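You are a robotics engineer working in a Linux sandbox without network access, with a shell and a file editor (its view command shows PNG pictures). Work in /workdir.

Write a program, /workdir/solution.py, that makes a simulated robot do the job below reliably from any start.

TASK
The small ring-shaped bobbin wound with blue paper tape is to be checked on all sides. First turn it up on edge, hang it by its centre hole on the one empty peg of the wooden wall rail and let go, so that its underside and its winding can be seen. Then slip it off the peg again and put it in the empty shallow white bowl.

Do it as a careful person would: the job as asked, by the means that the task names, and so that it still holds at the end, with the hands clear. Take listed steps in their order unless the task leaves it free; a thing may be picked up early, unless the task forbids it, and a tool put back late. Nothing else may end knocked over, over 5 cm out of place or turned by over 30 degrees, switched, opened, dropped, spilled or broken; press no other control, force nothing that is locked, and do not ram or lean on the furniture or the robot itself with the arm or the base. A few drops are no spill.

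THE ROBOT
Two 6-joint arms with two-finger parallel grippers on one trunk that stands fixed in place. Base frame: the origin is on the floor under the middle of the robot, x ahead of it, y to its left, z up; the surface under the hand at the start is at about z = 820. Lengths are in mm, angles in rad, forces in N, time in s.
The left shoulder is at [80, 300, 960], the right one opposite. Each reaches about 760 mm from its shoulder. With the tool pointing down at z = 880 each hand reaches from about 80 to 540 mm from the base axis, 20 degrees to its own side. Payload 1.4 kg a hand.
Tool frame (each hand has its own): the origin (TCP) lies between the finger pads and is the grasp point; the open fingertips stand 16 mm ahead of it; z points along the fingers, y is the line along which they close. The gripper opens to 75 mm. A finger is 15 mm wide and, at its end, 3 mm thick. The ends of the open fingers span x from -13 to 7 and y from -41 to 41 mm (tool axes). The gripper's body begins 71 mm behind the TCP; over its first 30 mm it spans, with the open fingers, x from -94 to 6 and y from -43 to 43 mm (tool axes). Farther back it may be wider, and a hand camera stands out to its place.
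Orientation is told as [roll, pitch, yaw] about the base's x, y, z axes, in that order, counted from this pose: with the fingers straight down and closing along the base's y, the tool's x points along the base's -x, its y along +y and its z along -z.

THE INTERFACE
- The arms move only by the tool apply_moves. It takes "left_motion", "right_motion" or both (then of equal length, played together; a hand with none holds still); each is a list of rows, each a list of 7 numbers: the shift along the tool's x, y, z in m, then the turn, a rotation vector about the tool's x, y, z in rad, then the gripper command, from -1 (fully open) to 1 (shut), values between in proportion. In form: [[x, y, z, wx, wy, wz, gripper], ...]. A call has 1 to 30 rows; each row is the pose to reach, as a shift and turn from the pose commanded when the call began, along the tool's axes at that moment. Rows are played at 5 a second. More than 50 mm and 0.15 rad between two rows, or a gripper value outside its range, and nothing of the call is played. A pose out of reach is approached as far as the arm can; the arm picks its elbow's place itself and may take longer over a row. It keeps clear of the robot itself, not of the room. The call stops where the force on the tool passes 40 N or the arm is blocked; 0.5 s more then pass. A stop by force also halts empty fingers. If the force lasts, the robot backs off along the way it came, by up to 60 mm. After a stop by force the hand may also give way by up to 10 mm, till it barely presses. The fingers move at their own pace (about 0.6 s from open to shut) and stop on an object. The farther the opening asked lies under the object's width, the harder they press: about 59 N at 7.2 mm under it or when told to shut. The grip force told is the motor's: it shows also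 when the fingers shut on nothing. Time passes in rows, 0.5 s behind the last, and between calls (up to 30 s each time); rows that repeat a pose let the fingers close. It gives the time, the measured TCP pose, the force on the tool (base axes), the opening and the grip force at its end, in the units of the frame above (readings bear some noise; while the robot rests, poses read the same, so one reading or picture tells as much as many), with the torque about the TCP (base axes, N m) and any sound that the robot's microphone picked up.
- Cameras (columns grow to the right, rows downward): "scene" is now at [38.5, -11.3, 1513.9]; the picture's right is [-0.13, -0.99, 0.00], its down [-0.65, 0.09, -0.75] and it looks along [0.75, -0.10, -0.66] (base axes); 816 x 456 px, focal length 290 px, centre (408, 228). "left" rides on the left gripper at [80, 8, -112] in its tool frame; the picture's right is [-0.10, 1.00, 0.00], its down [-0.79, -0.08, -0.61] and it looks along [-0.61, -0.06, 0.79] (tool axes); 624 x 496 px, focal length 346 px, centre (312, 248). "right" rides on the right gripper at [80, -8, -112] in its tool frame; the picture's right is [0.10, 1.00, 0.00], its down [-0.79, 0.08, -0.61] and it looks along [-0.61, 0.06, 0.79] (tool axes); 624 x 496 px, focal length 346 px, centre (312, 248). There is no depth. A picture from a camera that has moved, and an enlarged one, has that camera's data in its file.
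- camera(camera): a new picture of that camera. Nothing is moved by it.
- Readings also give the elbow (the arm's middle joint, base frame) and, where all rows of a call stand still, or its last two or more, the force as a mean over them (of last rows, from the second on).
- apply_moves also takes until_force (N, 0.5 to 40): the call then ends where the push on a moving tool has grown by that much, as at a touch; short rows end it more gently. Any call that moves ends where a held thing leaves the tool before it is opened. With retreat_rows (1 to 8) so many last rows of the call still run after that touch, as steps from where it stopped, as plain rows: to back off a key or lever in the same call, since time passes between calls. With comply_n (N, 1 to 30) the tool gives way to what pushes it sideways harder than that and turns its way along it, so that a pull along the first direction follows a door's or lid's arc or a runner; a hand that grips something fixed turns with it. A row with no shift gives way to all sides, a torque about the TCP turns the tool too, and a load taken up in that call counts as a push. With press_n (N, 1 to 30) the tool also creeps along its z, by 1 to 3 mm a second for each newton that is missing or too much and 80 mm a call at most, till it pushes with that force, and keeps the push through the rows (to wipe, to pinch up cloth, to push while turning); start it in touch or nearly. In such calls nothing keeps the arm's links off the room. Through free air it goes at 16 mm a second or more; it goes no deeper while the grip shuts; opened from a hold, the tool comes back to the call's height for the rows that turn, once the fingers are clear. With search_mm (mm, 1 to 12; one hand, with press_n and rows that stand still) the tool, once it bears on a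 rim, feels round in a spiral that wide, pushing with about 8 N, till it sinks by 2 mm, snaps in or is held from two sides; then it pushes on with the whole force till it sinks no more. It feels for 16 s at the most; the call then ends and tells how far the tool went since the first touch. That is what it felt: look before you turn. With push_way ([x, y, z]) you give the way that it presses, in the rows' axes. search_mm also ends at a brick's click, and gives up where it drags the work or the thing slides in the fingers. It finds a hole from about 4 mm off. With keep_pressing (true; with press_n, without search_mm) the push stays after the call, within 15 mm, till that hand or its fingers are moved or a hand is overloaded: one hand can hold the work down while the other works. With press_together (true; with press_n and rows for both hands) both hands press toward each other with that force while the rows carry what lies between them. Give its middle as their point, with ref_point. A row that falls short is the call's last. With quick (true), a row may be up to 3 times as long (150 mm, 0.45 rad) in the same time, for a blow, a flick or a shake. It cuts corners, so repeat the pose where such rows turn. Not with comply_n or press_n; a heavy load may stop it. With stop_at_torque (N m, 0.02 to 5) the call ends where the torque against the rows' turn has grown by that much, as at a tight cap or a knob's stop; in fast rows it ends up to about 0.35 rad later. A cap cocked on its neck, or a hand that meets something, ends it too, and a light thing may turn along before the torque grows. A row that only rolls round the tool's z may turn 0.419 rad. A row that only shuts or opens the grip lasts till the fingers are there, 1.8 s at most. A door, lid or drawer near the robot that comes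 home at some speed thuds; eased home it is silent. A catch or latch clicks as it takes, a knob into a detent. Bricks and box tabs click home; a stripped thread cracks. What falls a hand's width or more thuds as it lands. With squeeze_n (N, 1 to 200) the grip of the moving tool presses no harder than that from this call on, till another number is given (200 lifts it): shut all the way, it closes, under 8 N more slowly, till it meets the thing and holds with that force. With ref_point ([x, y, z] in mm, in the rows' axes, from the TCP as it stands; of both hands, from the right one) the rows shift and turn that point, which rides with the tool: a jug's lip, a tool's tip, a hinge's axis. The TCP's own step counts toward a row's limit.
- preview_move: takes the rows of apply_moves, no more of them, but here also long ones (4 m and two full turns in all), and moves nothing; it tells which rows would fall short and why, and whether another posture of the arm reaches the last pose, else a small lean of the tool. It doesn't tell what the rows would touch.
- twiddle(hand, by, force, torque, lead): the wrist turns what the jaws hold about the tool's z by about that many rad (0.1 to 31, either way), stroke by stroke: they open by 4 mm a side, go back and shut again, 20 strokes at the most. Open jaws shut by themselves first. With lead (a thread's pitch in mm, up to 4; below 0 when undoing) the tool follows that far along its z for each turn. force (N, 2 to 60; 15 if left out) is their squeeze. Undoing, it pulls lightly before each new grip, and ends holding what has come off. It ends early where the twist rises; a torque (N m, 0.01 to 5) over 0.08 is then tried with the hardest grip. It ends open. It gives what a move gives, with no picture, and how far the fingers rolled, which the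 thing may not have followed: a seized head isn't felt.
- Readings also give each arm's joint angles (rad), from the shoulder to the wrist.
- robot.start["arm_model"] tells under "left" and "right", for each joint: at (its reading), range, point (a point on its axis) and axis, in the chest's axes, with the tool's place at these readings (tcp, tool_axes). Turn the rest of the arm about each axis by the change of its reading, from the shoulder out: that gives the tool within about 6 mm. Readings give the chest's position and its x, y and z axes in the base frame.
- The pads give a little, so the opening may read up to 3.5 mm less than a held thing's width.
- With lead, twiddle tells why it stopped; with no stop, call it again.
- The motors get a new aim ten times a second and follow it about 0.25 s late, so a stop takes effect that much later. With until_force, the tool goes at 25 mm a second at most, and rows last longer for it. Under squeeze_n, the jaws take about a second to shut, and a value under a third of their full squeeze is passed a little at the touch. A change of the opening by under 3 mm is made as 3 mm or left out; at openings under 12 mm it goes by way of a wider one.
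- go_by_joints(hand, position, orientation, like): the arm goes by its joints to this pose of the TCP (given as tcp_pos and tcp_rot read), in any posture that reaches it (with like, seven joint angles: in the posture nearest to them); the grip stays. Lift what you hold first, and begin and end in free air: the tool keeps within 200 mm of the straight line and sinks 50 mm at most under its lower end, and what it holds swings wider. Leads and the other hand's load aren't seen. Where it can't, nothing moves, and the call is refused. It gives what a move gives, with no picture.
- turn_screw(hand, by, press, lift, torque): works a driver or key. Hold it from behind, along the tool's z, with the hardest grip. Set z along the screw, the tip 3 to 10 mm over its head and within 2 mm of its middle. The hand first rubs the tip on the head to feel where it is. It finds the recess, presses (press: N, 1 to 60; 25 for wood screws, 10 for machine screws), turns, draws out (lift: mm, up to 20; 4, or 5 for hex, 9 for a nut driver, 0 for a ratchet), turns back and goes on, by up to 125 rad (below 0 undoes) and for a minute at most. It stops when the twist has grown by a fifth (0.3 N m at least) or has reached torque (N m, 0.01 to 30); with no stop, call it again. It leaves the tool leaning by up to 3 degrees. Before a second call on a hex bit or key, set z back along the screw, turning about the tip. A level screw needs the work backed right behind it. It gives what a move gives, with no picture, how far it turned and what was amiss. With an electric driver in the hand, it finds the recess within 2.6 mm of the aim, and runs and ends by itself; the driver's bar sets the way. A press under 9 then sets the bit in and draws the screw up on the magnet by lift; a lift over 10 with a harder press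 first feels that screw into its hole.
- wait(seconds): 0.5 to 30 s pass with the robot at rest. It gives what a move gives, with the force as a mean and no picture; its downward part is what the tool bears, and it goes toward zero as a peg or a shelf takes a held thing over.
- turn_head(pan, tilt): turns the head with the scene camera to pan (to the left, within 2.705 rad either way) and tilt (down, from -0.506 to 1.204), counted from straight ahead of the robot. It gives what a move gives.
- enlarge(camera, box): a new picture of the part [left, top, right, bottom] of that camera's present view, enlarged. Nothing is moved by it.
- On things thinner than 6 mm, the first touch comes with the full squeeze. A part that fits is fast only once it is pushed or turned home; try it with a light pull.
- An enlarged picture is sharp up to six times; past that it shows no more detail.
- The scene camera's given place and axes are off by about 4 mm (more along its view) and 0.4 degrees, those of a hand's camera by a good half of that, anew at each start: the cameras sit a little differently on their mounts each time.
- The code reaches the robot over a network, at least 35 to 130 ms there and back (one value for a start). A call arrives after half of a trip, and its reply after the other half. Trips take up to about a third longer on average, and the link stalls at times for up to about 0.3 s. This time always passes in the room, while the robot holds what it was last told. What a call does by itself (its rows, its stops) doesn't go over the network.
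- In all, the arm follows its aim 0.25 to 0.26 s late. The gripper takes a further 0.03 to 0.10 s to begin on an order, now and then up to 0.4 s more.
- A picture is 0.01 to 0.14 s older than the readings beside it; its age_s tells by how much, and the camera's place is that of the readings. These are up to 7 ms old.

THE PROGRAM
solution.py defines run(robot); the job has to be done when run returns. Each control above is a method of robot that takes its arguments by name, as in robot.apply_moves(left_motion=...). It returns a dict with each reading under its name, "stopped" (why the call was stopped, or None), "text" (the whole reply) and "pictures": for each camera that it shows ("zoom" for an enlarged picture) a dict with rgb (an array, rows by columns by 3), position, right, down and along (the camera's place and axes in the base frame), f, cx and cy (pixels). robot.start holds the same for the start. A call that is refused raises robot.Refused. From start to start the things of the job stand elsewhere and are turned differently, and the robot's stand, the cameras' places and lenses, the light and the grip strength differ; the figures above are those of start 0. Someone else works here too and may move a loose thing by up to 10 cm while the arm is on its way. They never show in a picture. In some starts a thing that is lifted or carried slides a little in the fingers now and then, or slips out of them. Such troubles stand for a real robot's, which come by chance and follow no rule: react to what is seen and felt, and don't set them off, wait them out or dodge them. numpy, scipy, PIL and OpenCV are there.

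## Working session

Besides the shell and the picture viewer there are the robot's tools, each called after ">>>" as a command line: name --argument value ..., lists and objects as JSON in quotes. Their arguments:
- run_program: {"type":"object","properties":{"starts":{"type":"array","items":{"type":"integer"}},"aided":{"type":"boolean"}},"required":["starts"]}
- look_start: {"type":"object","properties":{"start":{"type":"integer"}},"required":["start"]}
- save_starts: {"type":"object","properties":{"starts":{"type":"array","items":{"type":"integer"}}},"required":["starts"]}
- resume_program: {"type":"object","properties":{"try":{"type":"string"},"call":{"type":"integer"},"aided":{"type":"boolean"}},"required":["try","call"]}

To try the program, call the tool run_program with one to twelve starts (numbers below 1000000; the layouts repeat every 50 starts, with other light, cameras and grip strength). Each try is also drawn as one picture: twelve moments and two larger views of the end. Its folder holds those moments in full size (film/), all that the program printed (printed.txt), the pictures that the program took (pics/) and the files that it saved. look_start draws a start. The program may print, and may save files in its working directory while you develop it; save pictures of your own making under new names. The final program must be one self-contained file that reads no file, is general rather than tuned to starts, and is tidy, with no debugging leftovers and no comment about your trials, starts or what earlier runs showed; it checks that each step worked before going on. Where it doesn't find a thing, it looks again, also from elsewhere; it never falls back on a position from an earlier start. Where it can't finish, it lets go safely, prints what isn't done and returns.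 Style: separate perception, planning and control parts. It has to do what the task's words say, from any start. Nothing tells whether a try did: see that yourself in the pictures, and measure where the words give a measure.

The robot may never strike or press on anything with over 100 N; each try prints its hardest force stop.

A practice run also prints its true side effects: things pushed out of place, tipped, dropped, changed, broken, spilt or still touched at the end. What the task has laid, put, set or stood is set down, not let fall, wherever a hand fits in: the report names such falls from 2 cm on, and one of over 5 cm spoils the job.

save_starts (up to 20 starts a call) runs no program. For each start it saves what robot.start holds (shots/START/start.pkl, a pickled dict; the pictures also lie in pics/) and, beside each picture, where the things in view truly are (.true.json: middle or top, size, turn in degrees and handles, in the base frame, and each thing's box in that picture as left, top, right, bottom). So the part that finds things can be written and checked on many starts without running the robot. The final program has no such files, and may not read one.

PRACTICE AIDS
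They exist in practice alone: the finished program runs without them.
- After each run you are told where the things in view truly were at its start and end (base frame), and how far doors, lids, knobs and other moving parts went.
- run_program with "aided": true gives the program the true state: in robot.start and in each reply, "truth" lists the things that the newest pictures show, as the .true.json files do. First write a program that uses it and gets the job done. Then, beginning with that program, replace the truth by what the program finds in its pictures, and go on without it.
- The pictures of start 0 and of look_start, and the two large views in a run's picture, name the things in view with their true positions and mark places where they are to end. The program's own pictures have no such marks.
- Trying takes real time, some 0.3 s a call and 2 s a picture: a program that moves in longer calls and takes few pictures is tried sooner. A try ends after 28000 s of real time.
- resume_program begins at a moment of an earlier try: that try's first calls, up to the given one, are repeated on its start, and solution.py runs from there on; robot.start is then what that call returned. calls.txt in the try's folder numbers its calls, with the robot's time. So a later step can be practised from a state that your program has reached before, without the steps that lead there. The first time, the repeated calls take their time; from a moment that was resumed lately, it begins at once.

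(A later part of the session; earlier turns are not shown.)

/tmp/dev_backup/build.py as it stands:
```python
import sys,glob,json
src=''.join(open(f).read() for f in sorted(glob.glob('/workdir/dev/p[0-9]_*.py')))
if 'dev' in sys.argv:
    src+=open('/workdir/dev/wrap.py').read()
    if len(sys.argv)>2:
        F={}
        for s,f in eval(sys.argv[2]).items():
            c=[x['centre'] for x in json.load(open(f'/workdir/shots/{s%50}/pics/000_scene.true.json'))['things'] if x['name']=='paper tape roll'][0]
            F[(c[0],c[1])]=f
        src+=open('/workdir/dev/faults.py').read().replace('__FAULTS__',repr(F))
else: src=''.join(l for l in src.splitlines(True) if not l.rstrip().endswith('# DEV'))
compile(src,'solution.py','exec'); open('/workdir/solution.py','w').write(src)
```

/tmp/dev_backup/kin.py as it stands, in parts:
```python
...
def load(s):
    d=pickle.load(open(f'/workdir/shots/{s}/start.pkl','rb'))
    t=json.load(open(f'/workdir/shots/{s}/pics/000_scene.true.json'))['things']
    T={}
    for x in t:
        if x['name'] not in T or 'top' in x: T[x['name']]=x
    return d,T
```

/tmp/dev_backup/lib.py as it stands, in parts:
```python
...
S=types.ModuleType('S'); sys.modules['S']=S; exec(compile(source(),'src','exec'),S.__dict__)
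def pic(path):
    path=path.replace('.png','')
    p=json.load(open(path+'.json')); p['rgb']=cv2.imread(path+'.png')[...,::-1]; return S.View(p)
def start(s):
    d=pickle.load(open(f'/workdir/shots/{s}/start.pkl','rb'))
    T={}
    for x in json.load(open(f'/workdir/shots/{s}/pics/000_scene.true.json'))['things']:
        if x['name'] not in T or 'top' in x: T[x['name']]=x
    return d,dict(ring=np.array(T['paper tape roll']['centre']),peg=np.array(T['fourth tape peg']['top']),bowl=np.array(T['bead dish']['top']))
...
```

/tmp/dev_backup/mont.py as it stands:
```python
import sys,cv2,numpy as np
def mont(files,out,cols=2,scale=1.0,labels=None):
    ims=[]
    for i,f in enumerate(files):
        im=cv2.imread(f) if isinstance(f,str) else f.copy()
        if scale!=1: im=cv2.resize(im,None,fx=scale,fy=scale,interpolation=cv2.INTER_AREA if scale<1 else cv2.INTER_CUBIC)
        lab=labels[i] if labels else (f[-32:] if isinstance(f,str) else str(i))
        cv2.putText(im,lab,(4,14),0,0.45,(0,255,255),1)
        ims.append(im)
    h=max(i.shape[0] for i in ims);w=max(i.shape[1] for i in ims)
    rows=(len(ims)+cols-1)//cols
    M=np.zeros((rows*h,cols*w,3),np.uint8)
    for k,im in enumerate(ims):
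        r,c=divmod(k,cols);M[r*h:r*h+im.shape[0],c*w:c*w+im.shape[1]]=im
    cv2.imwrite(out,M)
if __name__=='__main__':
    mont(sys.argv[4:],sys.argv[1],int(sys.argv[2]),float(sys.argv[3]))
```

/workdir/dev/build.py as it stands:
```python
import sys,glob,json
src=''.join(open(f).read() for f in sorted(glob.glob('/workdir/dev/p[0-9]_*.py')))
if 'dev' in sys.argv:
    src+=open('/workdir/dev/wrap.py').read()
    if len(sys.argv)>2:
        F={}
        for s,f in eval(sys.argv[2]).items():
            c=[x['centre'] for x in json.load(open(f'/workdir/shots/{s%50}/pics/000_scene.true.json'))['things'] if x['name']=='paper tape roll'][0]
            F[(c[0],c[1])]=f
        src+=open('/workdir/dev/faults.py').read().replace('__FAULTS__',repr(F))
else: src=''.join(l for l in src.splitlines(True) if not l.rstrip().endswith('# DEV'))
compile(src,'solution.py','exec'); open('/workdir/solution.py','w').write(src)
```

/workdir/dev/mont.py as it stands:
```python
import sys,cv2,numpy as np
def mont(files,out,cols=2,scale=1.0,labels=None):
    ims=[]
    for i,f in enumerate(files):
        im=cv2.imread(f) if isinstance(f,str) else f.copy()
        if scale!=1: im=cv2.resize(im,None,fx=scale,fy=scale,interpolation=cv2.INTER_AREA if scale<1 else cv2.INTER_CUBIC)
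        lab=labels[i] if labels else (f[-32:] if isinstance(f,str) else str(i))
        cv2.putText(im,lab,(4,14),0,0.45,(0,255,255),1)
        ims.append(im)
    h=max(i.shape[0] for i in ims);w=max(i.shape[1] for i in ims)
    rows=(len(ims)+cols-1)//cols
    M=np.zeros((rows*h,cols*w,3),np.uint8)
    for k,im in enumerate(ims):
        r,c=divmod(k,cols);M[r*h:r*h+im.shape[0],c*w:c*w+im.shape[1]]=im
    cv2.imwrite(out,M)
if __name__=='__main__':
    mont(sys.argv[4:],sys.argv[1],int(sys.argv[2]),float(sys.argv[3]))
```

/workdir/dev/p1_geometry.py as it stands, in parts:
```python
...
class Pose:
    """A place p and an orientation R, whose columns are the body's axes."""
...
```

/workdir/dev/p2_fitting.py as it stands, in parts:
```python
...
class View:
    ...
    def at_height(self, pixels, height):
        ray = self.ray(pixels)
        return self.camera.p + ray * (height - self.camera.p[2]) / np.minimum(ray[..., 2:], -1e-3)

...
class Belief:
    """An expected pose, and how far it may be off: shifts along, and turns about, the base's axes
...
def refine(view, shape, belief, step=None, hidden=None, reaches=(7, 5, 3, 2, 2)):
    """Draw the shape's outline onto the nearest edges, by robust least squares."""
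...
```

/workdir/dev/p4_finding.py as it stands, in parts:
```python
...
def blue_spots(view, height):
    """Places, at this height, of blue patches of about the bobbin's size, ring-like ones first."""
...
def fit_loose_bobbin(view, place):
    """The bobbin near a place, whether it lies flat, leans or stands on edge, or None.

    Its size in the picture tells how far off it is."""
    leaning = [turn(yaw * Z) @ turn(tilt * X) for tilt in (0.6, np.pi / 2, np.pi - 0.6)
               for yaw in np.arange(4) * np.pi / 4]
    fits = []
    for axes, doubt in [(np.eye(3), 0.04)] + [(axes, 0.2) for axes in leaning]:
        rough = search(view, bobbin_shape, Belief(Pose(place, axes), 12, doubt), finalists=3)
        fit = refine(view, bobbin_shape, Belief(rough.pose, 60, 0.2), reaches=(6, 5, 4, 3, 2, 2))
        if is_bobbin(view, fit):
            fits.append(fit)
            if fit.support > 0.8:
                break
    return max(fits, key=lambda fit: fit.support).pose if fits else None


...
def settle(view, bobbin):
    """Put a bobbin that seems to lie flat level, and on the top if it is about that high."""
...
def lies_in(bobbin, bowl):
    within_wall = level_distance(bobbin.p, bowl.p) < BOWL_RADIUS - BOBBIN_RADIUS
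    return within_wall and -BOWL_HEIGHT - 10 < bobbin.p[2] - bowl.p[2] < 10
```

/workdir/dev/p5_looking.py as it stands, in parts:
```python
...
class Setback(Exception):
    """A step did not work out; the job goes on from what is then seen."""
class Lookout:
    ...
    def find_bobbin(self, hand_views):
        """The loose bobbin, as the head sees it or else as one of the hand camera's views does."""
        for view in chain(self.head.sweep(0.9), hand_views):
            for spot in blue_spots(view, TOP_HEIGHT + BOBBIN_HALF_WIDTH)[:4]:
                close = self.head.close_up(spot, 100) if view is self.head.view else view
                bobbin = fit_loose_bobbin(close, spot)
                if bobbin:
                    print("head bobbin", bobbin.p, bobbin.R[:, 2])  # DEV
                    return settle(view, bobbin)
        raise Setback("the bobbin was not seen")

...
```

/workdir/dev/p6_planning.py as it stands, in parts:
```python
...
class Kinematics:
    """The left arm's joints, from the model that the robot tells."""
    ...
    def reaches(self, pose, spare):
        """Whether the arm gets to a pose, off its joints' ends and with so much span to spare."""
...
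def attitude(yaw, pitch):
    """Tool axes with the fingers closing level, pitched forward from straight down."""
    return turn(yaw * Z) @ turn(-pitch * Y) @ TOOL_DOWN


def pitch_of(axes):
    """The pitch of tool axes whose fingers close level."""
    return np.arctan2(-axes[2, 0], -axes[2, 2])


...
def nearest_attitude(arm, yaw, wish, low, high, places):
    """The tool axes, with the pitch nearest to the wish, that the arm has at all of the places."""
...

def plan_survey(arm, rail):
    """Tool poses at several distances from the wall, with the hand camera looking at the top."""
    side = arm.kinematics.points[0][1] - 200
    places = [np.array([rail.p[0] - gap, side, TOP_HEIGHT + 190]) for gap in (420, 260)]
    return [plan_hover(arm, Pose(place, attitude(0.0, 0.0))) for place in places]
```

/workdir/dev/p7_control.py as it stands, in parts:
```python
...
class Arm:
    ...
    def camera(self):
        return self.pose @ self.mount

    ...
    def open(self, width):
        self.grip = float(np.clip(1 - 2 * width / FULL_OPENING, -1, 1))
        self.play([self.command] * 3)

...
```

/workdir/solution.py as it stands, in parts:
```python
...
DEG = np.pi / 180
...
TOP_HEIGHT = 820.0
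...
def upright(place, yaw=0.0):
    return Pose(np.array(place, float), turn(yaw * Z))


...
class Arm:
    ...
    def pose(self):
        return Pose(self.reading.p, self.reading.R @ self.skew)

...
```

```bash
cd /workdir/dev && ls ../runs/016_start4/pics | grep left.png | tr '\n' ' '; echo; ls ../runs/016_start33/pics | grep left.png | tr '\n' ' '; echo; ls ../runs/016_start12/pics | grep left.png | tr '\n' ' '; grep -n "left" ../runs/016_start4/calls.txt | grep camera | tail -22
```

```text
000_left.png 019_left.png 023_left.png 025_left.png 027_left.png 030_left.png 034_left.png 038_left.png 042_left.png 046_left.png 048_left.png 051_left.png 053_left.png 056_left.png 062_left.png 068_left.png 071_left.png 076_left.png 078_left.png 081_left.png 085_left.png 088_left.png 092_left.png 125_left.png 130_left.png 161_left.png 191_left.png 194_left.png 223_left.png 226_left.png 255_left.png 285_left.png 290_left.png 320_left.png 323_left.png 352_left.png 356_left.png 
000_left.png 019_left.png 022_left.png 025_left.png 028_left.png 030_left.png 033_left.png 037_left.png 041_left.png 046_left.png 049_left.png 051_left.png 054_left.png 058_left.png 065_left.png 071_left.png 076_left.png 081_left.png 086_left.png 088_left.png 091_left.png 095_left.png 099_left.png 102_left.png 124_left.png 126_left.png 144_left.png 146_left.png 164_left.png 166_left.png 184_left.png 186_left.png 204_left.png 206_left.png 230_left.png 232_left.png 250_left.png 252_left.png 273_left.png 275_left.png 
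000_left.png 019_left.png 023_left.png 025_left.png 027_left.png 030_left.png 033_left.png 038_left.png 040_left.png 043_left.png 045_left.png 048_left.png 050_left.png 057_left.png 065_left.png 067_left.png 071_left.png 076_left.png 079_left.png 081_left.png 085_left.png 087_left.png 090_left.png 110_left.png 128_left.png 131_left.png 
```

```bash
cd /workdir/runs && python3 ../dev/mont.py ../view/a.png 3 0.8 016_start4/pics/125_left.png 016_start4/pics/191_left.png 016_start4/pics/194_left.png 016_start33/pics/124_left.png 016_start33/pics/126_left.png 016_start12/pics/110_left.png
```

```text
(no output)
```

View /workdir/view/a.png

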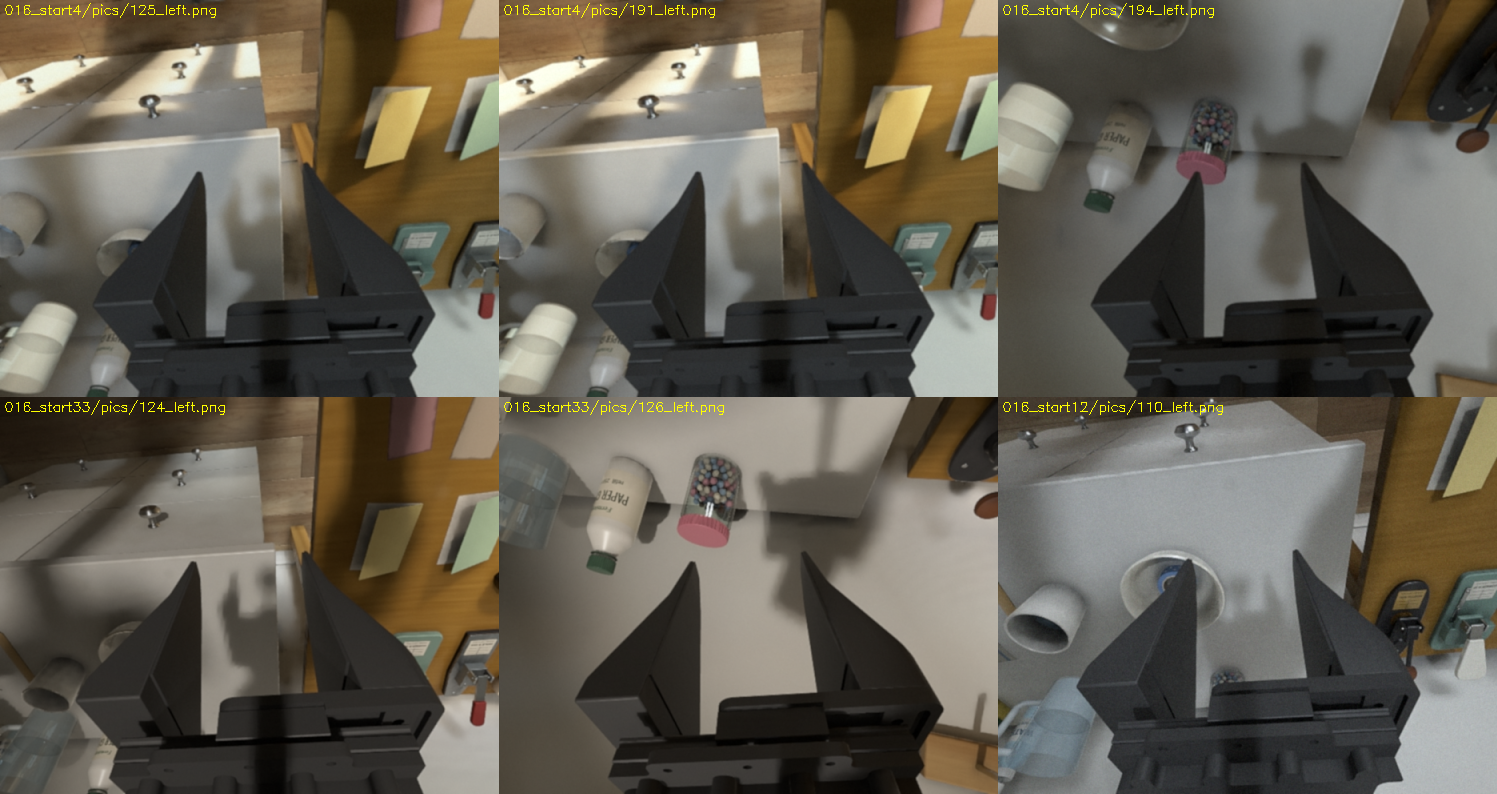

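```bash
cd /workdir/dev && cat > /tmp/t_sv.py <<'EOF'
import sys; sys.path.insert(0,'/workdir/dev')
from lib import *
for run,ns in (('016_start4',[19,125,161,191,194,255,285,352]),('016_start33',[19,22,124,126]),('016_start12',[19,110,128,131]),('016_start36',[19])):
    for n in ns:
        v=pic(f'/workdir/runs/{run}/pics/{n:03d}_left.png')
        print(run,n,'cam',v.camera.p,'look',v.camera.R[:,2],'fwd deg',round(np.degrees(np.arccos(-v.camera.R[2,2]))))
        for spot in S.blue_spots(v,827.5)[:4]:
            b=S.fit_loose_bobbin(v,spot)
            if b:
                f=S.refine(v,S.bobbin_shape,S.Belief(b,1,0.01),reaches=(2,))
                print('    spot',spot,'->',b.p,b.R[:,2],round(f.support,2),f.count)
d,T=start(4); K=S.Kinematics(d)
for z in (950,980,1010):
  for pitch in (-10,0,10,20):
    print(z,pitch,[x for x in range(200,660,20) if K.reaches(S.Pose(np.array([x,100,z],float),S.attitude(0,np.radians(pitch))),18)])
EOF
python3 /tmp/t_sv.py
```

```text
016_start4 19 cam [ 199.   165.5 1121.9] look [ 0.61 -0.07 -0.79] fwd deg 38
    spot [367.62  51.12 827.5 ] -> [366.29  51.85 828.59] [-0.02  0.02  1.  ] 0.85 116
016_start4 125 cam [ 193.3  168.  1123.9] look [ 0.6  -0.05 -0.8 ] fwd deg 37
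    spot [570.31 411.65 827.5 ] -> [555.79 396.76 842.6 ] [ 0.41 -0.88  0.26] 0.56 76
016_start4 161 cam [ 193.   169.  1122.5] look [ 0.6  -0.06 -0.8 ] fwd deg 37
    spot [562.   412.29 827.5 ] -> [550.99 393.93 846.15] [ 0.77 -0.64 -0.05] 0.56 76
016_start4 191 cam [ 194.9  169.4 1121.7] look [ 0.6  -0.06 -0.8 ] fwd deg 37
    spot [573.34 410.92 827.5 ] -> [567.64 402.52 781.8 ] [ 0.04 -0.78 -0.63] 0.59 76
016_start4 194 cam [ 405.7  125.2 1067.3] look [ 0.9  -0.18 -0.39] fwd deg 67
016_start4 255 cam [ 193.1  170.3 1121.4] look [ 0.6  -0.05 -0.8 ] fwd deg 37
016_start4 285 cam [ 196.   167.9 1120.4] look [ 0.6  -0.05 -0.8 ] fwd deg 37
    spot [569.96 409.11 827.5 ] -> [556.96 397.13 842.29] [ 0.77 -0.64 -0.04] 0.55 76
016_start4 352 cam [ 192.6  169.6 1120.4] look [ 0.6  -0.06 -0.8 ] fwd deg 37
016_start33 19 cam [ 207.4  179.  1122. ] look [ 0.61 -0.06 -0.79] fwd deg 38
016_start33 22 cam [ 442.8  127.8 1046.7] look [ 0.95 -0.19 -0.23] fwd deg 77
    spot [681.29 155.22 827.5 ] -> [680.63 155.45 830.79] [-0.03  0.    1.  ] 0.98 116
016_start33 124 cam [ 216.4  172.  1122.5] look [ 0.61 -0.05 -0.79] fwd deg 37
016_start33 126 cam [ 444.9  126.2 1047.8] look [ 0.96 -0.18 -0.22] fwd deg 77
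016_start12 19 cam [ 202.2  164.2 1121.3] look [ 0.61 -0.07 -0.79] fwd deg 38
    spot [543.52 149.23 827.5 ] -> [523.85 150.12 844.3 ] [-0.1   0.04  0.99] 0.99 116
016_start12 110 cam [ 254.6  105.7 1111.2] look [ 0.68 -0.05 -0.73] fwd deg 43
016_start12 128 cam [ 252.8  106.3 1111.8] look [ 0.68 -0.05 -0.73] fwd deg 43
016_start12 131 cam [ 290.   163.8 1111.9] look [ 0.68 -0.05 -0.73] fwd deg 43
    spot [497.29  -5.23 827.5 ] -> [479.73   9.94 848.91] [-0.11  0.05  0.99] 0.95 116
016_start36 19 cam [ 176.   119.2 1122.4] look [ 0.61 -0.07 -0.79] fwd deg 38
    spot [246.47 167.7  827.5 ] -> [245.99 166.16 831.16] [-0.02 -0.02  1.  ] 0.95 104
    spot [ 330.83 -195.87  827.5 ] -> [ 337.43 -221.69  814.22] [ 0.24 -0.46  0.86] 0.57 42
950 -10 [200, 220, 240, 260, 280, 300, 320]
950 0 [200, 220, 240, 260, 280, 300, 320, 340, 360, 380, 400]
950 10 [200, 220, 240, 260, 280, 300, 320, 340, 360, 380, 400, 420, 440, 460]
950 20 [200, 220, 240, 260, 280, 300, 320, 340, 360, 380, 400, 420, 440, 460, 480, 500]
980 -10 [200, 220, 240]
980 0 [200, 220, 240, 260, 280, 300, 320, 340]
980 10 [200, 220, 240, 260, 280, 300, 320, 340, 360, 380, 400, 420, 440]
980 20 [200, 220, 240, 260, 280, 300, 320, 340, 360, 380, 400, 420, 440, 460, 480]
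1010 -10 []
1010 0 [200, 220, 240]
1010 10 [200, 220, 240, 260, 280, 300, 320, 340, 360, 380, 400]
1010 20 [200, 220, 240, 260, 280, 300, 320, 340, 360, 380, 400, 420, 440, 460]
```

```bash
cd /workdir/dev && cat > /tmp/t_sv2.py <<'EOF'
import sys; sys.path.insert(0,'/workdir/dev')
from lib import *
from multiprocessing import Pool
cv2.setNumThreads(1)
def one(run):
    out=[]
    files=sorted(glob.glob(run+'/pics/*_zoom.png'))
    for f in files:
        v=pic(f)
        if v.f<1500: continue
        spot=v.at_height(v.size/2,827.5)
        b=S.fit_loose_bobbin(v,spot)
        if b:
            g=S.refine(v,S.bobbin_shape,S.Belief(b,1,0.01),reaches=(2,))
            out.append((round(g.support,2),f[14:],b.p.round(),round(abs(b.R[2,2]),2),g.count))
    return out
if __name__=='__main__':
    runs=sorted(glob.glob('/workdir/runs/01[0-5]_*'))
    with Pool(os.cpu_count()) as p: R=sum(p.map(one,runs),[])
    R.sort(key=lambda r:r[0]); print(len(R))
    for r in R[:25]: print(r)
EOF
nproc; OMP_NUM_THREADS=1 timeout 550 python3 /tmp/t_sv2.py
```

```text
2
```

```bash
cd /workdir/dev && python3 - <<'EOF'
import json,glob
for f in sorted(glob.glob('/workdir/runs/015_start38/pics/*_zoom.json')): j=json.load(open(f)); print(f[-13:],j['f'],j['cx'],j['cy'])
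EOF
grep enlarge ../runs/015_start38/calls.txt; sed -n 1,200p p4_finding.py | sed -n 42,62p
```

```text
003_zoom.json 1407.0 776.0 372.0
006_zoom.json 1442.4 123.0 234.2
009_zoom.json 2110.5 468.0 -48.0
060_zoom.json 1442.4 123.0 234.2
100_zoom.json 1442.4 123.0 234.2
103_zoom.json 2110.5 12.0 192.0
3 2.4 s enlarge
6 5.0 s enlarge
9 6.6 s enlarge
51 67.1 s enlarge
83 118.2 s enlarge
86 119.8 s enlarge
    if winding.sum() < 50:
        return False
    blue = np.median(view.coolness[winding])
    hollow = abs(eye[2]) < 0.3 or hole.sum() < 20 or np.median(view.coolness[hole]) < blue - 0.2
    return bool(blue > 0.18 and hollow)


def fit_loose_bobbin(view, place):
    """The bobbin near a place, whether it lies flat, leans or stands on edge, or None.

    Its size in the picture tells how far off it is."""
    leaning = [turn(yaw * Z) @ turn(tilt * X) for tilt in (0.6, np.pi / 2, np.pi - 0.6)
               for yaw in np.arange(4) * np.pi / 4]
    fits = []
    for axes, doubt in [(np.eye(3), 0.04)] + [(axes, 0.2) for axes in leaning]:
        rough = search(view, bobbin_shape, Belief(Pose(place, axes), 12, doubt), finalists=3)
        fit = refine(view, bobbin_shape, Belief(rough.pose, 60, 0.2), reaches=(6, 5, 4, 3, 2, 2))
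        if is_bobbin(view, fit):
            fits.append(fit)
            if fit.support > 0.8:
                break
```

```bash
cd /workdir/dev && cat > /tmp/t_sv2.py <<'EOF'
import sys; sys.path.insert(0,'/workdir/dev')
from lib import *
from multiprocessing import Pool
cv2.setNumThreads(1)
def one(run):
    files=sorted(glob.glob(run+'/pics/*_zoom.png'))
    fs=[json.load(open(f[:-4]+'.json'))['f'] for f in files]
    mine=[f for f,x in zip(files,fs) if x>0.97*max(fs)]
    for f in (mine[:1]+mine[1:][-1:]):
        v=pic(f)
        spot=v.at_height(v.size/2,827.5)
        b=S.fit_loose_bobbin(v,spot)
        if b:
            g=S.refine(v,S.bobbin_shape,S.Belief(b,1,0.01),reaches=(2,))
            print(round(g.support,2),f[14:],b.p.round(),round(abs(b.R[2,2]),2),g.count,flush=True)
        else: print(0.0,f[14:],flush=True)
if __name__=='__main__':
    runs=sorted(glob.glob('/workdir/runs/01[0-5]_*'))
    with Pool(2) as p: p.map(one,runs,1)
EOF
OMP_NUM_THREADS=1 OPENBLAS_NUM_THREADS=1 timeout 550 python3 /tmp/t_sv2.py > /tmp/sv2.txt; wc -l /tmp/sv2.txt; sort -n /tmp/sv2.txt | head -24
```

```text
69 /tmp/sv2.txt
0.0 014_start31/pics/241_zoom.png
0.59 014_start32/pics/150_zoom.png [372. 812. 878.] 0.68 76
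0.68 011_start33/pics/098_zoom.png [510.  -7. 847.] 1.0 116
0.69 012_start21/pics/099_zoom.png [516. -44. 848.] 1.0 116
0.7 010_start1/pics/093_zoom.png [529. -28. 846.] 1.0 116
0.72 015_start38/pics/103_zoom.png [548.  20. 844.] 1.0 116
0.72 015_start39/pics/101_zoom.png [530. -47. 855.] 1.0 116
0.74 013_start25/pics/099_zoom.png [515. -30. 843.] 1.0 116
0.74 013_start29/pics/132_zoom.png [528. -35. 840.] 1.0 116
0.74 014_start35/pics/145_zoom.png [536. -20. 849.] 1.0 116
0.75 012_start11/pics/100_zoom.png [495. -32. 858.] 1.0 116
0.77 012_start10/pics/092_zoom.png [549. -21. 851.] 1.0 116
0.81 012_start8/pics/086_zoom.png [413. -85. 850.] 1.0 116
0.87 011_start30/pics/095_zoom.png [496. -53. 841.] 1.0 116
0.89 011_start7/pics/092_zoom.png [427. -54. 843.] 1.0 116
0.9 012_start15/pics/084_zoom.png [467. -77. 834.] 1.0 116
0.9 012_start16/pics/091_zoom.png [570.  -6. 853.] 1.0 116
0.92 012_start22/pics/093_zoom.png [426. -14. 840.] 1.0 116
0.93 011_start13/pics/090_zoom.png [610.   5. 847.] 1.0 116
0.93 011_start36/pics/009_zoom.png [250. 157. 836.] 1.0 116
0.93 012_start14/pics/086_zoom.png [403.  62. 843.] 1.0 116
0.93 012_start19/pics/087_zoom.png [413. -30. 842.] 1.0 116
0.93 014_start37/pics/123_zoom.png [554.  14. 837.] 1.0 116
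0.94 010_start0/pics/089_zoom.png [ 497. -123.  846.] 1.0 116
```

```bash
cd /workdir/dev && python3 - <<'EOF'
def rep(f,a,b):
    s=open(f).read(); assert s.count(a)==1,(f,a,s.count(a)); open(f,'w').write(s.replace(a,b))
rep('p4_finding.py','''    return max(fits, key=lambda fit: fit.support).pose if fits else None
''','''    return max(fits, key=lambda fit: fit.support, default=None)
''')
rep('p4_finding.py','''    """The bobbin near a place, whether it lies flat, leans or stands on edge, or None.
''','''    """A fit of the bobbin near a place, whether it lies flat, leans or stands on edge, or None.
''')
s=open('p5_looking.py').read(); i=s.index('                bobbin = fit_loose_bobbin(close, spot)'); j=s.index('        raise Setback("the bobbin was not seen")')
s=s[:i]+'''                fit = fit_loose_bobbin(close, spot)
                # Only in the bowl, whose rim hides a part of it, will a poorer fit do.
                if fit and (fit.support > 0.7 or lies_in(fit.pose, self.bowl)):
                    print("head bobbin", fit.pose.p, fit.pose.R[:, 2], round(fit.support, 2))  # DEV
                    return settle(view, fit.pose)
'''+s[j:]
open('p5_looking.py','w').write(s)
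s=open('p6_planning.py').read(); i=s.index('def plan_survey')
s=s[:i]+'''def plan_survey(arm, rail):
    """Tool poses at several distances from the wall, with the hand camera looking at the top."""
    for gap in (420, 320, 220):
        place = np.array([rail.p[0] - gap, arm.kinematics.points[0][1] - 200, TOP_HEIGHT + 140])
        yield Pose(place, nearest_attitude(arm, 0.0, 10 * DEG, 10 * DEG, 60 * DEG, [place]))


'''
open('p6_planning.py','w').write(s)
EOF
grep -n "fit_loose_bobbin" *.py; python3 build.py && awk 'length>100 {print FNR": "$0}' ../solution.py; grep -n -B3 -A8 "def plan_survey" ../solution.py
python3 - <<'EOF'
import sys; sys.path.insert(0,'/workdir/dev')
from lib import *
d,T=start(4); K=S.Kinematics(d)
class A: kinematics=K; reaches=staticmethod(K.reaches)
for w in (685,735,785,835,885):
    try: print(w,[(p.p[0],round(np.degrees(S.pitch_of(p.R)))) for p in S.plan_survey(A,S.upright([w,500,1100]))])
    except S.Setback as e: print(w,e)
EOF
python3 build.py dev "{36:('blind',),33:('blind',),12:('blind',),4:('blind',)}"
```

```text
p4_finding.py:49:def fit_loose_bobbin(view, place):
p5_looking.py:60:                fit = fit_loose_bobbin(close, spot)
t_ly.py:8:        v=pic(z[k]); p=np.array(tr[k][0],float); b=S.fit_loose_bobbin(v,p+[3,-3,0])
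970-    raise Setback("there is no way to get over the place")
971-
972-
973:def plan_survey(arm, rail):
974-    """Tool poses at several distances from the wall, with the hand camera looking at the top."""
975-    for gap in (420, 320, 220):
976-        place = np.array([rail.p[0] - gap, arm.kinematics.points[0][1] - 200, TOP_HEIGHT + 140])
977-        yield Pose(place, nearest_attitude(arm, 0.0, 10 * DEG, 10 * DEG, 60 * DEG, [place]))
978-
979-
980-# ======================================================================================
981-# Control
685 [(np.float64(265.0), 10), (np.float64(365.0), 10), (np.float64(465.0), 10)]
735 [(np.float64(315.0), 10), (np.float64(415.0), 10), (np.float64(515.0), 22)]
785 [(np.float64(365.0), 10), (np.float64(465.0), 10), (np.float64(565.0), 32)]
835 [(np.float64(415.0), 10), (np.float64(515.0), 22), (np.float64(615.0), 42)]
885 [(np.float64(465.0), 10), (np.float64(565.0), 32), (np.float64(665.0), 54)]
```

>>> run_program --starts '[36,33,12,4]' --aided true

```text
start 36: the program ran to its end; ended at 135 s after 95 calls; force stops 0; side effects: none; picture: runs/017_start36/film.png
truly, at the start (base frame, mm): paper tape roll middle [252.0, 163.0, 827.0], turned 11.0 degrees; fourth tape peg top [650.0, 345.0, 1119.0], turned -90.0 degrees; bead dish top [426.0, 9.0, 827.0], turned -51.0 degrees; stirring stick middle [295.0, -245.0, 821.0], turned -6.0 degrees; cotton rag middle [393.0, -427.0, 821.0], its own corners [[286.0, -330.0, 821.0], [294.0, -528.0, 821.0], [493.0, -520.0, 821.0], [485.0, -323.0, 821.0]], 100% lying open; paint cup middle [315.0, -170.0, 851.0], turned -90.0 degrees; water jug middle [573.0, -289.0, 883.0], turned 70.0 degrees; yellow card leaf middle [265.0, 353.0, 764.0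], turned to 158.0 degrees (shut 180.0, open 0.0); seal embosser ram middle [546.0, 325.0, 771.0], slid to 0.0 (shut 0.0, open 6.0); folded card middle [265.0, 350.0, 750.0], turned -95.0 degrees; seal embosser lever middle [591.0, 323.0, 819.0], turned to -0.0 degrees (shut 0.0, open 24.0); seal embosser middle [565.0, 324.0, 776.0], turned -93.0 degrees; top right craft chest drawer middle [392.0, -359.0, 661.0], slid to 0.0 (shut 0.0, open 343.0); water mister middle [630.0, -370.0, 878.0], turned -90.0 degrees; corner rounder middle [555.0, 450.0, 776.0], turned -91.0 degrees; green card leaf middle [260.0, 478.0, 764.0], turned to 158.0 degrees (shut 180.0, open 0.0)
truly, at the end (base frame, mm): paper tape roll middle [424.0, 10.0, 834.0], turned -7.0 degrees; fourth tape peg top [650.0, 345.0, 1119.0], turned -90.0 degrees; bead dish top [426.0, 9.0, 827.0], turned -51.0 degrees; stirring stick middle [295.0, -245.0, 821.0], turned -6.0 degrees; cotton rag middle [393.0, -427.0, 821.0], its own corners [[286.0, -330.0, 821.0], [294.0, -528.0, 821.0], [493.0, -520.0, 821.0], [485.0, -323.0, 821.0]], 100% lying open; paint cup middle [315.0, -170.0, 851.0], turned -90.0 degrees; bead dish middle [426.0, 9.0, 842.0], turned -51.0 degrees; water jug middle [573.0, -289.0, 883.0], turned 70.0 degrees; water mister middle [630.0, -370.0, 878.0], turned -90.0 degrees; bead jar lid middle [590.0, 0.0, 909.0], turned -90.0 degrees; bead jar middle [590.0, 0.0, 866.0], turned -90.0 degrees; glue bottle middle [600.0, -130.0, 894.0], turned -82.0 degrees; sponge middle [600.0, -470.0, 836.0]; lid middle [600.0, -130.0, 963.0], turned -82.0 degrees; yellow card leaf middle [265.0, 353.0, 764.0], turned to 158.0 degrees (shut 180.0, open 0.0); folded card middle [265.0,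 350.0, 750.0], turned -95.0 degrees
truly, parts that move: yellow card leaf turns from 180 (shut) to 0 (open) degrees: 158 at the start, 158 to 158 on the way, 158 at the end; seal embosser ram slides from 0 (shut) to 6 (open) mm: 0 at the start, 0 to 0 on the way, 0 at the end; seal embosser lever turns from 0 (shut) to 24 (open) degrees: -0 at the start, -0 to -0 on the way, -0 at the end; top right craft chest drawer slides from 0 (shut) to 343 (open) mm: 0 at the start, 0 to 0 on the way, 0 at the end; green card leaf turns from 180 (shut) to 0 (open) degrees: 158 at the start, 158 to 158 on the way, 158 at the end; corner rounder lever turns from 0 (shut) to 24 (open) degrees: -0 at the start, -0 to -0 on the way, -0 at the end; top left craft chest drawer slides from 0 (shut) to 343 (open) mm: 0 at the start, 0 to 0 on the way, 0 at the end
fault ('blind',)
Done: the bobbin has hung on the peg and now lies in the bowl.
real 162 cpu 26

start 33: the program ran to its end; ended at 144 s after 110 calls; force stops 0; side effects: none; picture: runs/017_start33/film.png
truly, at the start (base frame, mm): paper tape roll middle [685.0, 155.0, 827.0], turned -71.0 degrees; fourth tape peg top [800.0, 345.0, 1119.0], turned -90.0 degrees; bead dish top [524.0, -11.0, 827.0], turned -149.0 degrees; yellow card leaf middle [415.0, 353.0, 764.0], turned to 158.0 degrees (shut 180.0, open 0.0); folded card middle [415.0, 350.0, 750.0], turned -95.0 degrees; stirring stick middle [561.0, -245.0, 821.0], turned -6.0 degrees; card tag middle [260.0, 350.0, 750.0], turned -81.0 degrees; cotton rag middle [543.0, -427.0, 821.0], its own corners [[436.0, -330.0, 821.0], [444.0, -528.0, 821.0], [643.0, -520.0, 821.0], [635.0, -323.0, 821.0]], 100% lying open; green card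 leaf middle [410.0, 478.0, 764.0], turned to 158.0 degrees (shut 180.0, open 0.0); folded card middle [410.0, 475.0, 750.0], turned -87.0 degrees; paint cup middle [581.0, -170.0, 851.0], turned -90.0 degrees; card tag middle [270.0, 435.0, 750.0], turned -94.0 degrees; top right craft chest drawer middle [542.0, -359.0, 661.0], slid to 0.0 (shut 0.0, open 343.0); card tag middle [265.0, 515.0, 750.0], turned -84.0 degrees; bead dish middle [524.0, -11.0, 842.0], turned -149.0 degrees; ink pad lid middle [485.0, 585.0, 762.0], turned -78.0 degrees
truly, at the end (base frame, mm): paper tape roll middle [524.0, -12.0, 834.0], turned -109.0 degrees; fourth tape peg top [800.0, 345.0, 1119.0], turned -90.0 degrees; bead dish top [524.0, -11.0, 827.0], turned -149.0 degrees; stirring stick middle [561.0, -245.0, 821.0], turned -6.0 degrees; bead dish middle [524.0, -11.0, 842.0], turned -149.0 degrees; cotton rag middle [543.0, -427.0, 821.0], its own corners [[436.0, -330.0, 821.0], [444.0, -528.0, 821.0], [643.0, -520.0, 821.0], [635.0, -323.0, 821.0]], 100% lying open; paint cup middle [581.0, -170.0, 851.0], turned -90.0 degrees; top right craft chest drawer middle [542.0, -359.0, 661.0], slid to 0.0 (shut 0.0, open 343.0); yellow card leaf middle [415.0, 353.0, 764.0], turned to 158.0 degrees (shut 180.0, open 0.0); folded card middle [415.0, 350.0, 750.0], turned -95.0 degrees; water jug middle [723.0, -289.0, 883.0], turned 70.0 degrees; top left craft chest drawer middle [542.0, -1.0, 661.0], slid to 0.0 (shut 0.0, open 343.0); bead jar lid middle [740.0, 0.0, 909.0], turned -90.0 degrees; card tag middle [260.0, 350.0, 750.0], turned -81.0 degrees; bead jar middle [740.0, 0.0, 866.0], turned -90.0 degrees; water mister middle [780.0, -370.0, 878.0], turned -90.0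 degrees
truly, parts that move: yellow card leaf turns from 180 (shut) to 0 (open) degrees: 158 at the start, 158 to 158 on the way, 158 at the end; green card leaf turns from 180 (shut) to 0 (open) degrees: 158 at the start, 158 to 158 on the way, 158 at the end; top right craft chest drawer slides from 0 (shut) to 343 (open) mm: 0 at the start, 0 to 0 on the way, 0 at the end; seal embosser ram slides from 0 (shut) to 6 (open) mm: 0 at the start, 0 to 0 on the way, 0 at the end; top left craft chest drawer slides from 0 (shut) to 343 (open) mm: 0 at the start, 0 to 0 on the way, 0 at the end; seal embosser lever turns from 0 (shut) to 24 (open) degrees: -0 at the start, -0 to -0 on the way, -0 at the end; corner rounder lever turns from 0 (shut) to 24 (open) degrees: -0 at the start, -0 to -0 on the way, -0 at the end
fault ('blind',)
Done: the bobbin has hung on the peg and now lies in the bowl.
real 173 cpu 30

start 12: the program ran to its end; ended at 150 s after 102 calls; force stops 0; side effects: none; picture: runs/017_start12/film.png
truly, at the start (base frame, mm): paper tape roll middle [518.0, 159.0, 827.0], turned 83.0 degrees; fourth tape peg top [750.0, 395.0, 1119.0], turned -90.0 degrees; bead dish top [465.0, 20.0, 827.0], turned -38.0 degrees; stirring stick middle [460.0, -217.0, 821.0], turned -6.0 degrees; cotton rag middle [493.0, -377.0, 821.0], its own corners [[386.0, -280.0, 821.0], [394.0, -478.0, 821.0], [593.0, -470.0, 821.0], [585.0, -273.0, 821.0]], 100% lying open; yellow card leaf middle [365.0, 403.0, 764.0], turned to 158.0 degrees (shut 180.0, open 0.0); folded card middle [365.0, 400.0, 750.0], turned -95.0 degrees; paint cup middle [480.0, -142.0, 851.0], turned -90.0 degrees; top right craft chest drawer middle [492.0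, -309.0, 661.0], slid to 0.0 (shut 0.0, open 343.0); card tag middle [210.0, 400.0, 750.0], turned -81.0 degrees; green card leaf middle [360.0, 528.0, 764.0], turned to 158.0 degrees (shut 180.0, open 0.0); folded card middle [360.0, 525.0, 750.0], turned -87.0 degrees; water jug middle [673.0, -239.0, 883.0], turned 70.0 degrees; bead dish middle [465.0, 20.0, 842.0], turned -38.0 degrees; seal embosser middle [665.0, 374.0, 776.0], turned -93.0 degrees; seal embosser lever middle [691.0, 373.0, 819.0], turned to -0.0 degrees (shut 0.0, open 24.0)
truly, at the end (base frame, mm): paper tape roll middle [463.0, 22.0, 834.0], turned 61.0 degrees; fourth tape peg top [750.0, 395.0, 1119.0], turned -90.0 degrees; bead dish top [465.0, 20.0, 827.0], turned -38.0 degrees; stirring stick middle [460.0, -217.0, 821.0], turned -6.0 degrees; cotton rag middle [493.0, -377.0, 821.0], its own corners [[386.0, -280.0, 821.0], [394.0, -478.0, 821.0], [593.0, -470.0, 821.0], [585.0, -273.0, 821.0]], 100% lying open; bead dish middle [465.0, 20.0, 842.0], turned -38.0 degrees; paint cup middle [480.0, -142.0, 851.0], turned -90.0 degrees; top right craft chest drawer middle [492.0, -309.0, 661.0], slid to 0.0 (shut 0.0, open 343.0); bead jar lid middle [690.0, 50.0, 909.0], turned -90.0 degrees; bead jar middle [690.0, 50.0, 866.0], turned -90.0 degrees; water jug middle [673.0, -239.0, 883.0], turned 70.0 degrees; top left craft chest drawer middle [492.0, 49.0, 661.0], slid to 0.0 (shut 0.0, open 343.0); lid middle [700.0, -80.0, 963.0], turned -82.0 degrees; sponge middle [700.0, -420.0, 836.0]; glue bottle middle [700.0, -80.0, 894.0], turned -82.0 degrees; water mister middle [730.0, -320.0, 878.0], turned -90.0 degrees
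truly, parts that move: yellow card leaf turns from 180 (shut) to 0 (open) degrees: 158 at the start, 158 to 158 on the way, 158 at the end; top right craft chest drawer slides from 0 (shut) to 343 (open) mm: 0 at the start, 0 to 0 on the way, 0 at the end; green card leaf turns from 180 (shut) to 0 (open) degrees: 158 at the start, 158 to 158 on the way, 158 at the end; seal embosser lever turns from 0 (shut) to 24 (open) degrees: -0 at the start, -0 to -0 on the way, -0 at the end; top left craft chest drawer slides from 0 (shut) to 343 (open) mm: 0 at the start, 0 to 0 on the way, 0 at the end; mister button slides from 0 (shut) to 7 (open) mm: -0 at the start, -0 to -0 on the way, -0 at the end; seal embosser ram slides from 0 (shut) to 6 (open) mm: 0 at the start, 0 to 0 on the way, 0 at the end; corner rounder lever turns from 0 (shut) to 24 (open) degrees: -0 at the start, -0 to -0 on the way, -0 at the end
fault ('blind',)
Done: the bobbin has hung on the peg and now lies in the bowl.
real 190 cpu 41

start 4: the program ran to its end; ended at 129 s after 103 calls; force stops 0; side effects: none; picture: runs/017_start4/film.png
truly, at the start (base frame, mm): paper tape roll middle [366.0, 49.0, 827.0], turned -163.0 degrees; fourth tape peg top [750.0, 345.0, 1119.0], turned -90.0 degrees; bead dish top [501.0, -24.0, 827.0], turned 37.0 degrees; stirring stick middle [391.0, -245.0, 821.0], turned -6.0 degrees; paint cup middle [411.0, -170.0, 851.0], turned -90.0 degrees; yellow card leaf middle [365.0, 353.0, 764.0], turned to 158.0 degrees (shut 180.0, open 0.0); folded card middle [365.0, 350.0, 750.0], turned -95.0 degrees; cotton rag middle [493.0, -427.0, 821.0], its own corners [[386.0, -330.0, 821.0], [394.0, -528.0, 821.0], [593.0, -520.0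, 821.0], [585.0, -323.0, 821.0]], 100% lying open; green card leaf middle [360.0, 478.0, 764.0], turned to 158.0 degrees (shut 180.0, open 0.0); folded card middle [360.0, 475.0, 750.0], turned -87.0 degrees; card tag middle [210.0, 350.0, 750.0], turned -81.0 degrees; top right craft chest drawer middle [492.0, -359.0, 661.0], slid to 0.0 (shut 0.0, open 343.0); card tag middle [220.0, 435.0, 750.0], turned -94.0 degrees; seal embosser ram middle [646.0, 325.0, 771.0], slid to 0.0 (shut 0.0, open 6.0); water jug middle [673.0, -289.0, 883.0], turned 70.0 degrees; bead dish middle [501.0, -24.0, 842.0], turned 37.0 degrees
truly, at the end (base frame, mm): paper tape roll middle [499.0, -20.0, 834.0], turned -168.0 degrees; fourth tape peg top [750.0, 345.0, 1119.0], turned -90.0 degrees; bead dish top [501.0, -23.0, 827.0], turned 37.0 degrees; stirring stick middle [391.0, -245.0, 821.0], turned -6.0 degrees; paint cup middle [411.0, -170.0, 851.0], turned -90.0 degrees; cotton rag middle [493.0, -427.0, 821.0], its own corners [[386.0, -330.0, 821.0], [394.0, -528.0, 821.0], [593.0, -520.0, 821.0], [585.0, -323.0, 821.0]], 100% lying open; bead dish middle [501.0, -23.0, 842.0], turned 37.0 degrees; top right craft chest drawer middle [492.0, -359.0, 661.0], slid to 0.0 (shut 0.0, open 343.0); water jug middle [673.0, -289.0, 883.0], turned 70.0 degrees; yellow card leaf middle [365.0, 353.0, 764.0], turned to 158.0 degrees (shut 180.0, open 0.0); folded card middle [365.0, 350.0, 750.0], turned -95.0 degrees; top left craft chest drawer middle [492.0, -1.0, 661.0], slid to 0.0 (shut 0.0, open 343.0); water mister middle [730.0, -370.0, 878.0], turned -90.0 degrees; bead jar lid middle [690.0, 0.0, 909.0], turned -90.0 degrees; mister pump head middle [730.0, -370.0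, 884.0], turned -90.0 degrees; glue bottle middle [700.0, -130.0, 894.0], turned -82.0 degrees
truly, parts that move: yellow card leaf turns from 180 (shut) to 0 (open) degrees: 158 at the start, 158 to 158 on the way, 158 at the end; green card leaf turns from 180 (shut) to 0 (open) degrees: 158 at the start, 158 to 158 on the way, 158 at the end; top right craft chest drawer slides from 0 (shut) to 343 (open) mm: 0 at the start, 0 to 0 on the way, 0 at the end; seal embosser ram slides from 0 (shut) to 6 (open) mm: 0 at the start, 0 to 0 on the way, 0 at the end; seal embosser lever turns from 0 (shut) to 24 (open) degrees: -0 at the start, -0 to -0 on the way, -0 at the end; top left craft chest drawer slides from 0 (shut) to 343 (open) mm: 0 at the start, 0 to 0 on the way, 0 at the end; corner rounder lever turns from 0 (shut) to 24 (open) degrees: -0 at the start, -0 to -0 on the way, -0 at the end
fault ('blind',)
Done: the bobbin has hung on the peg and now lies in the bowl.
real 163 cpu 30
```

```bash
cd /workdir/dev && python3 build.py dev && grep -c "_FAULTS" ../solution.py; ls ../runs | tail -8; cat sm.py
```

```text
0
016_start12
016_start33
016_start36
016_start4
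017_start12
017_start33
017_start36
017_start4
import sys,re,glob
for d in sys.argv[1:]:
    t=open(d+'/dev.txt').read()
    held=re.findall(r'held \[([^\]]*)\] (-?\d+) (-?[\d.]+)',t)
    sup=lambda k:[float(x) for x in re.findall(k,t)]
    print(d.split('/')[-1],'ovl',' '.join('%s/%s'%(h[2],h[1]) for h in held))
    print('     min sup rail',min(sup(r'rail \[[^\]]*\] \[[^\]]*\] ([\d.]+)')or[0]),'bowl',min(sup(r'bowl \[[^\]]*\] \[[^\]]*\] ([\d.]+)')or[0]),'hang',min(sup(r'hanging \[[^\]]*\] \[[^\]]*\] ([\d.]+)')or[0]),'lying',min(sup(r'lying \[[^\]]*\] ([\d.]+)')or[0]),'mount',sup(r'mount \[[^\]]*\] ([\d.]+)'), re.findall(r'Setback: (.*)',t))
```

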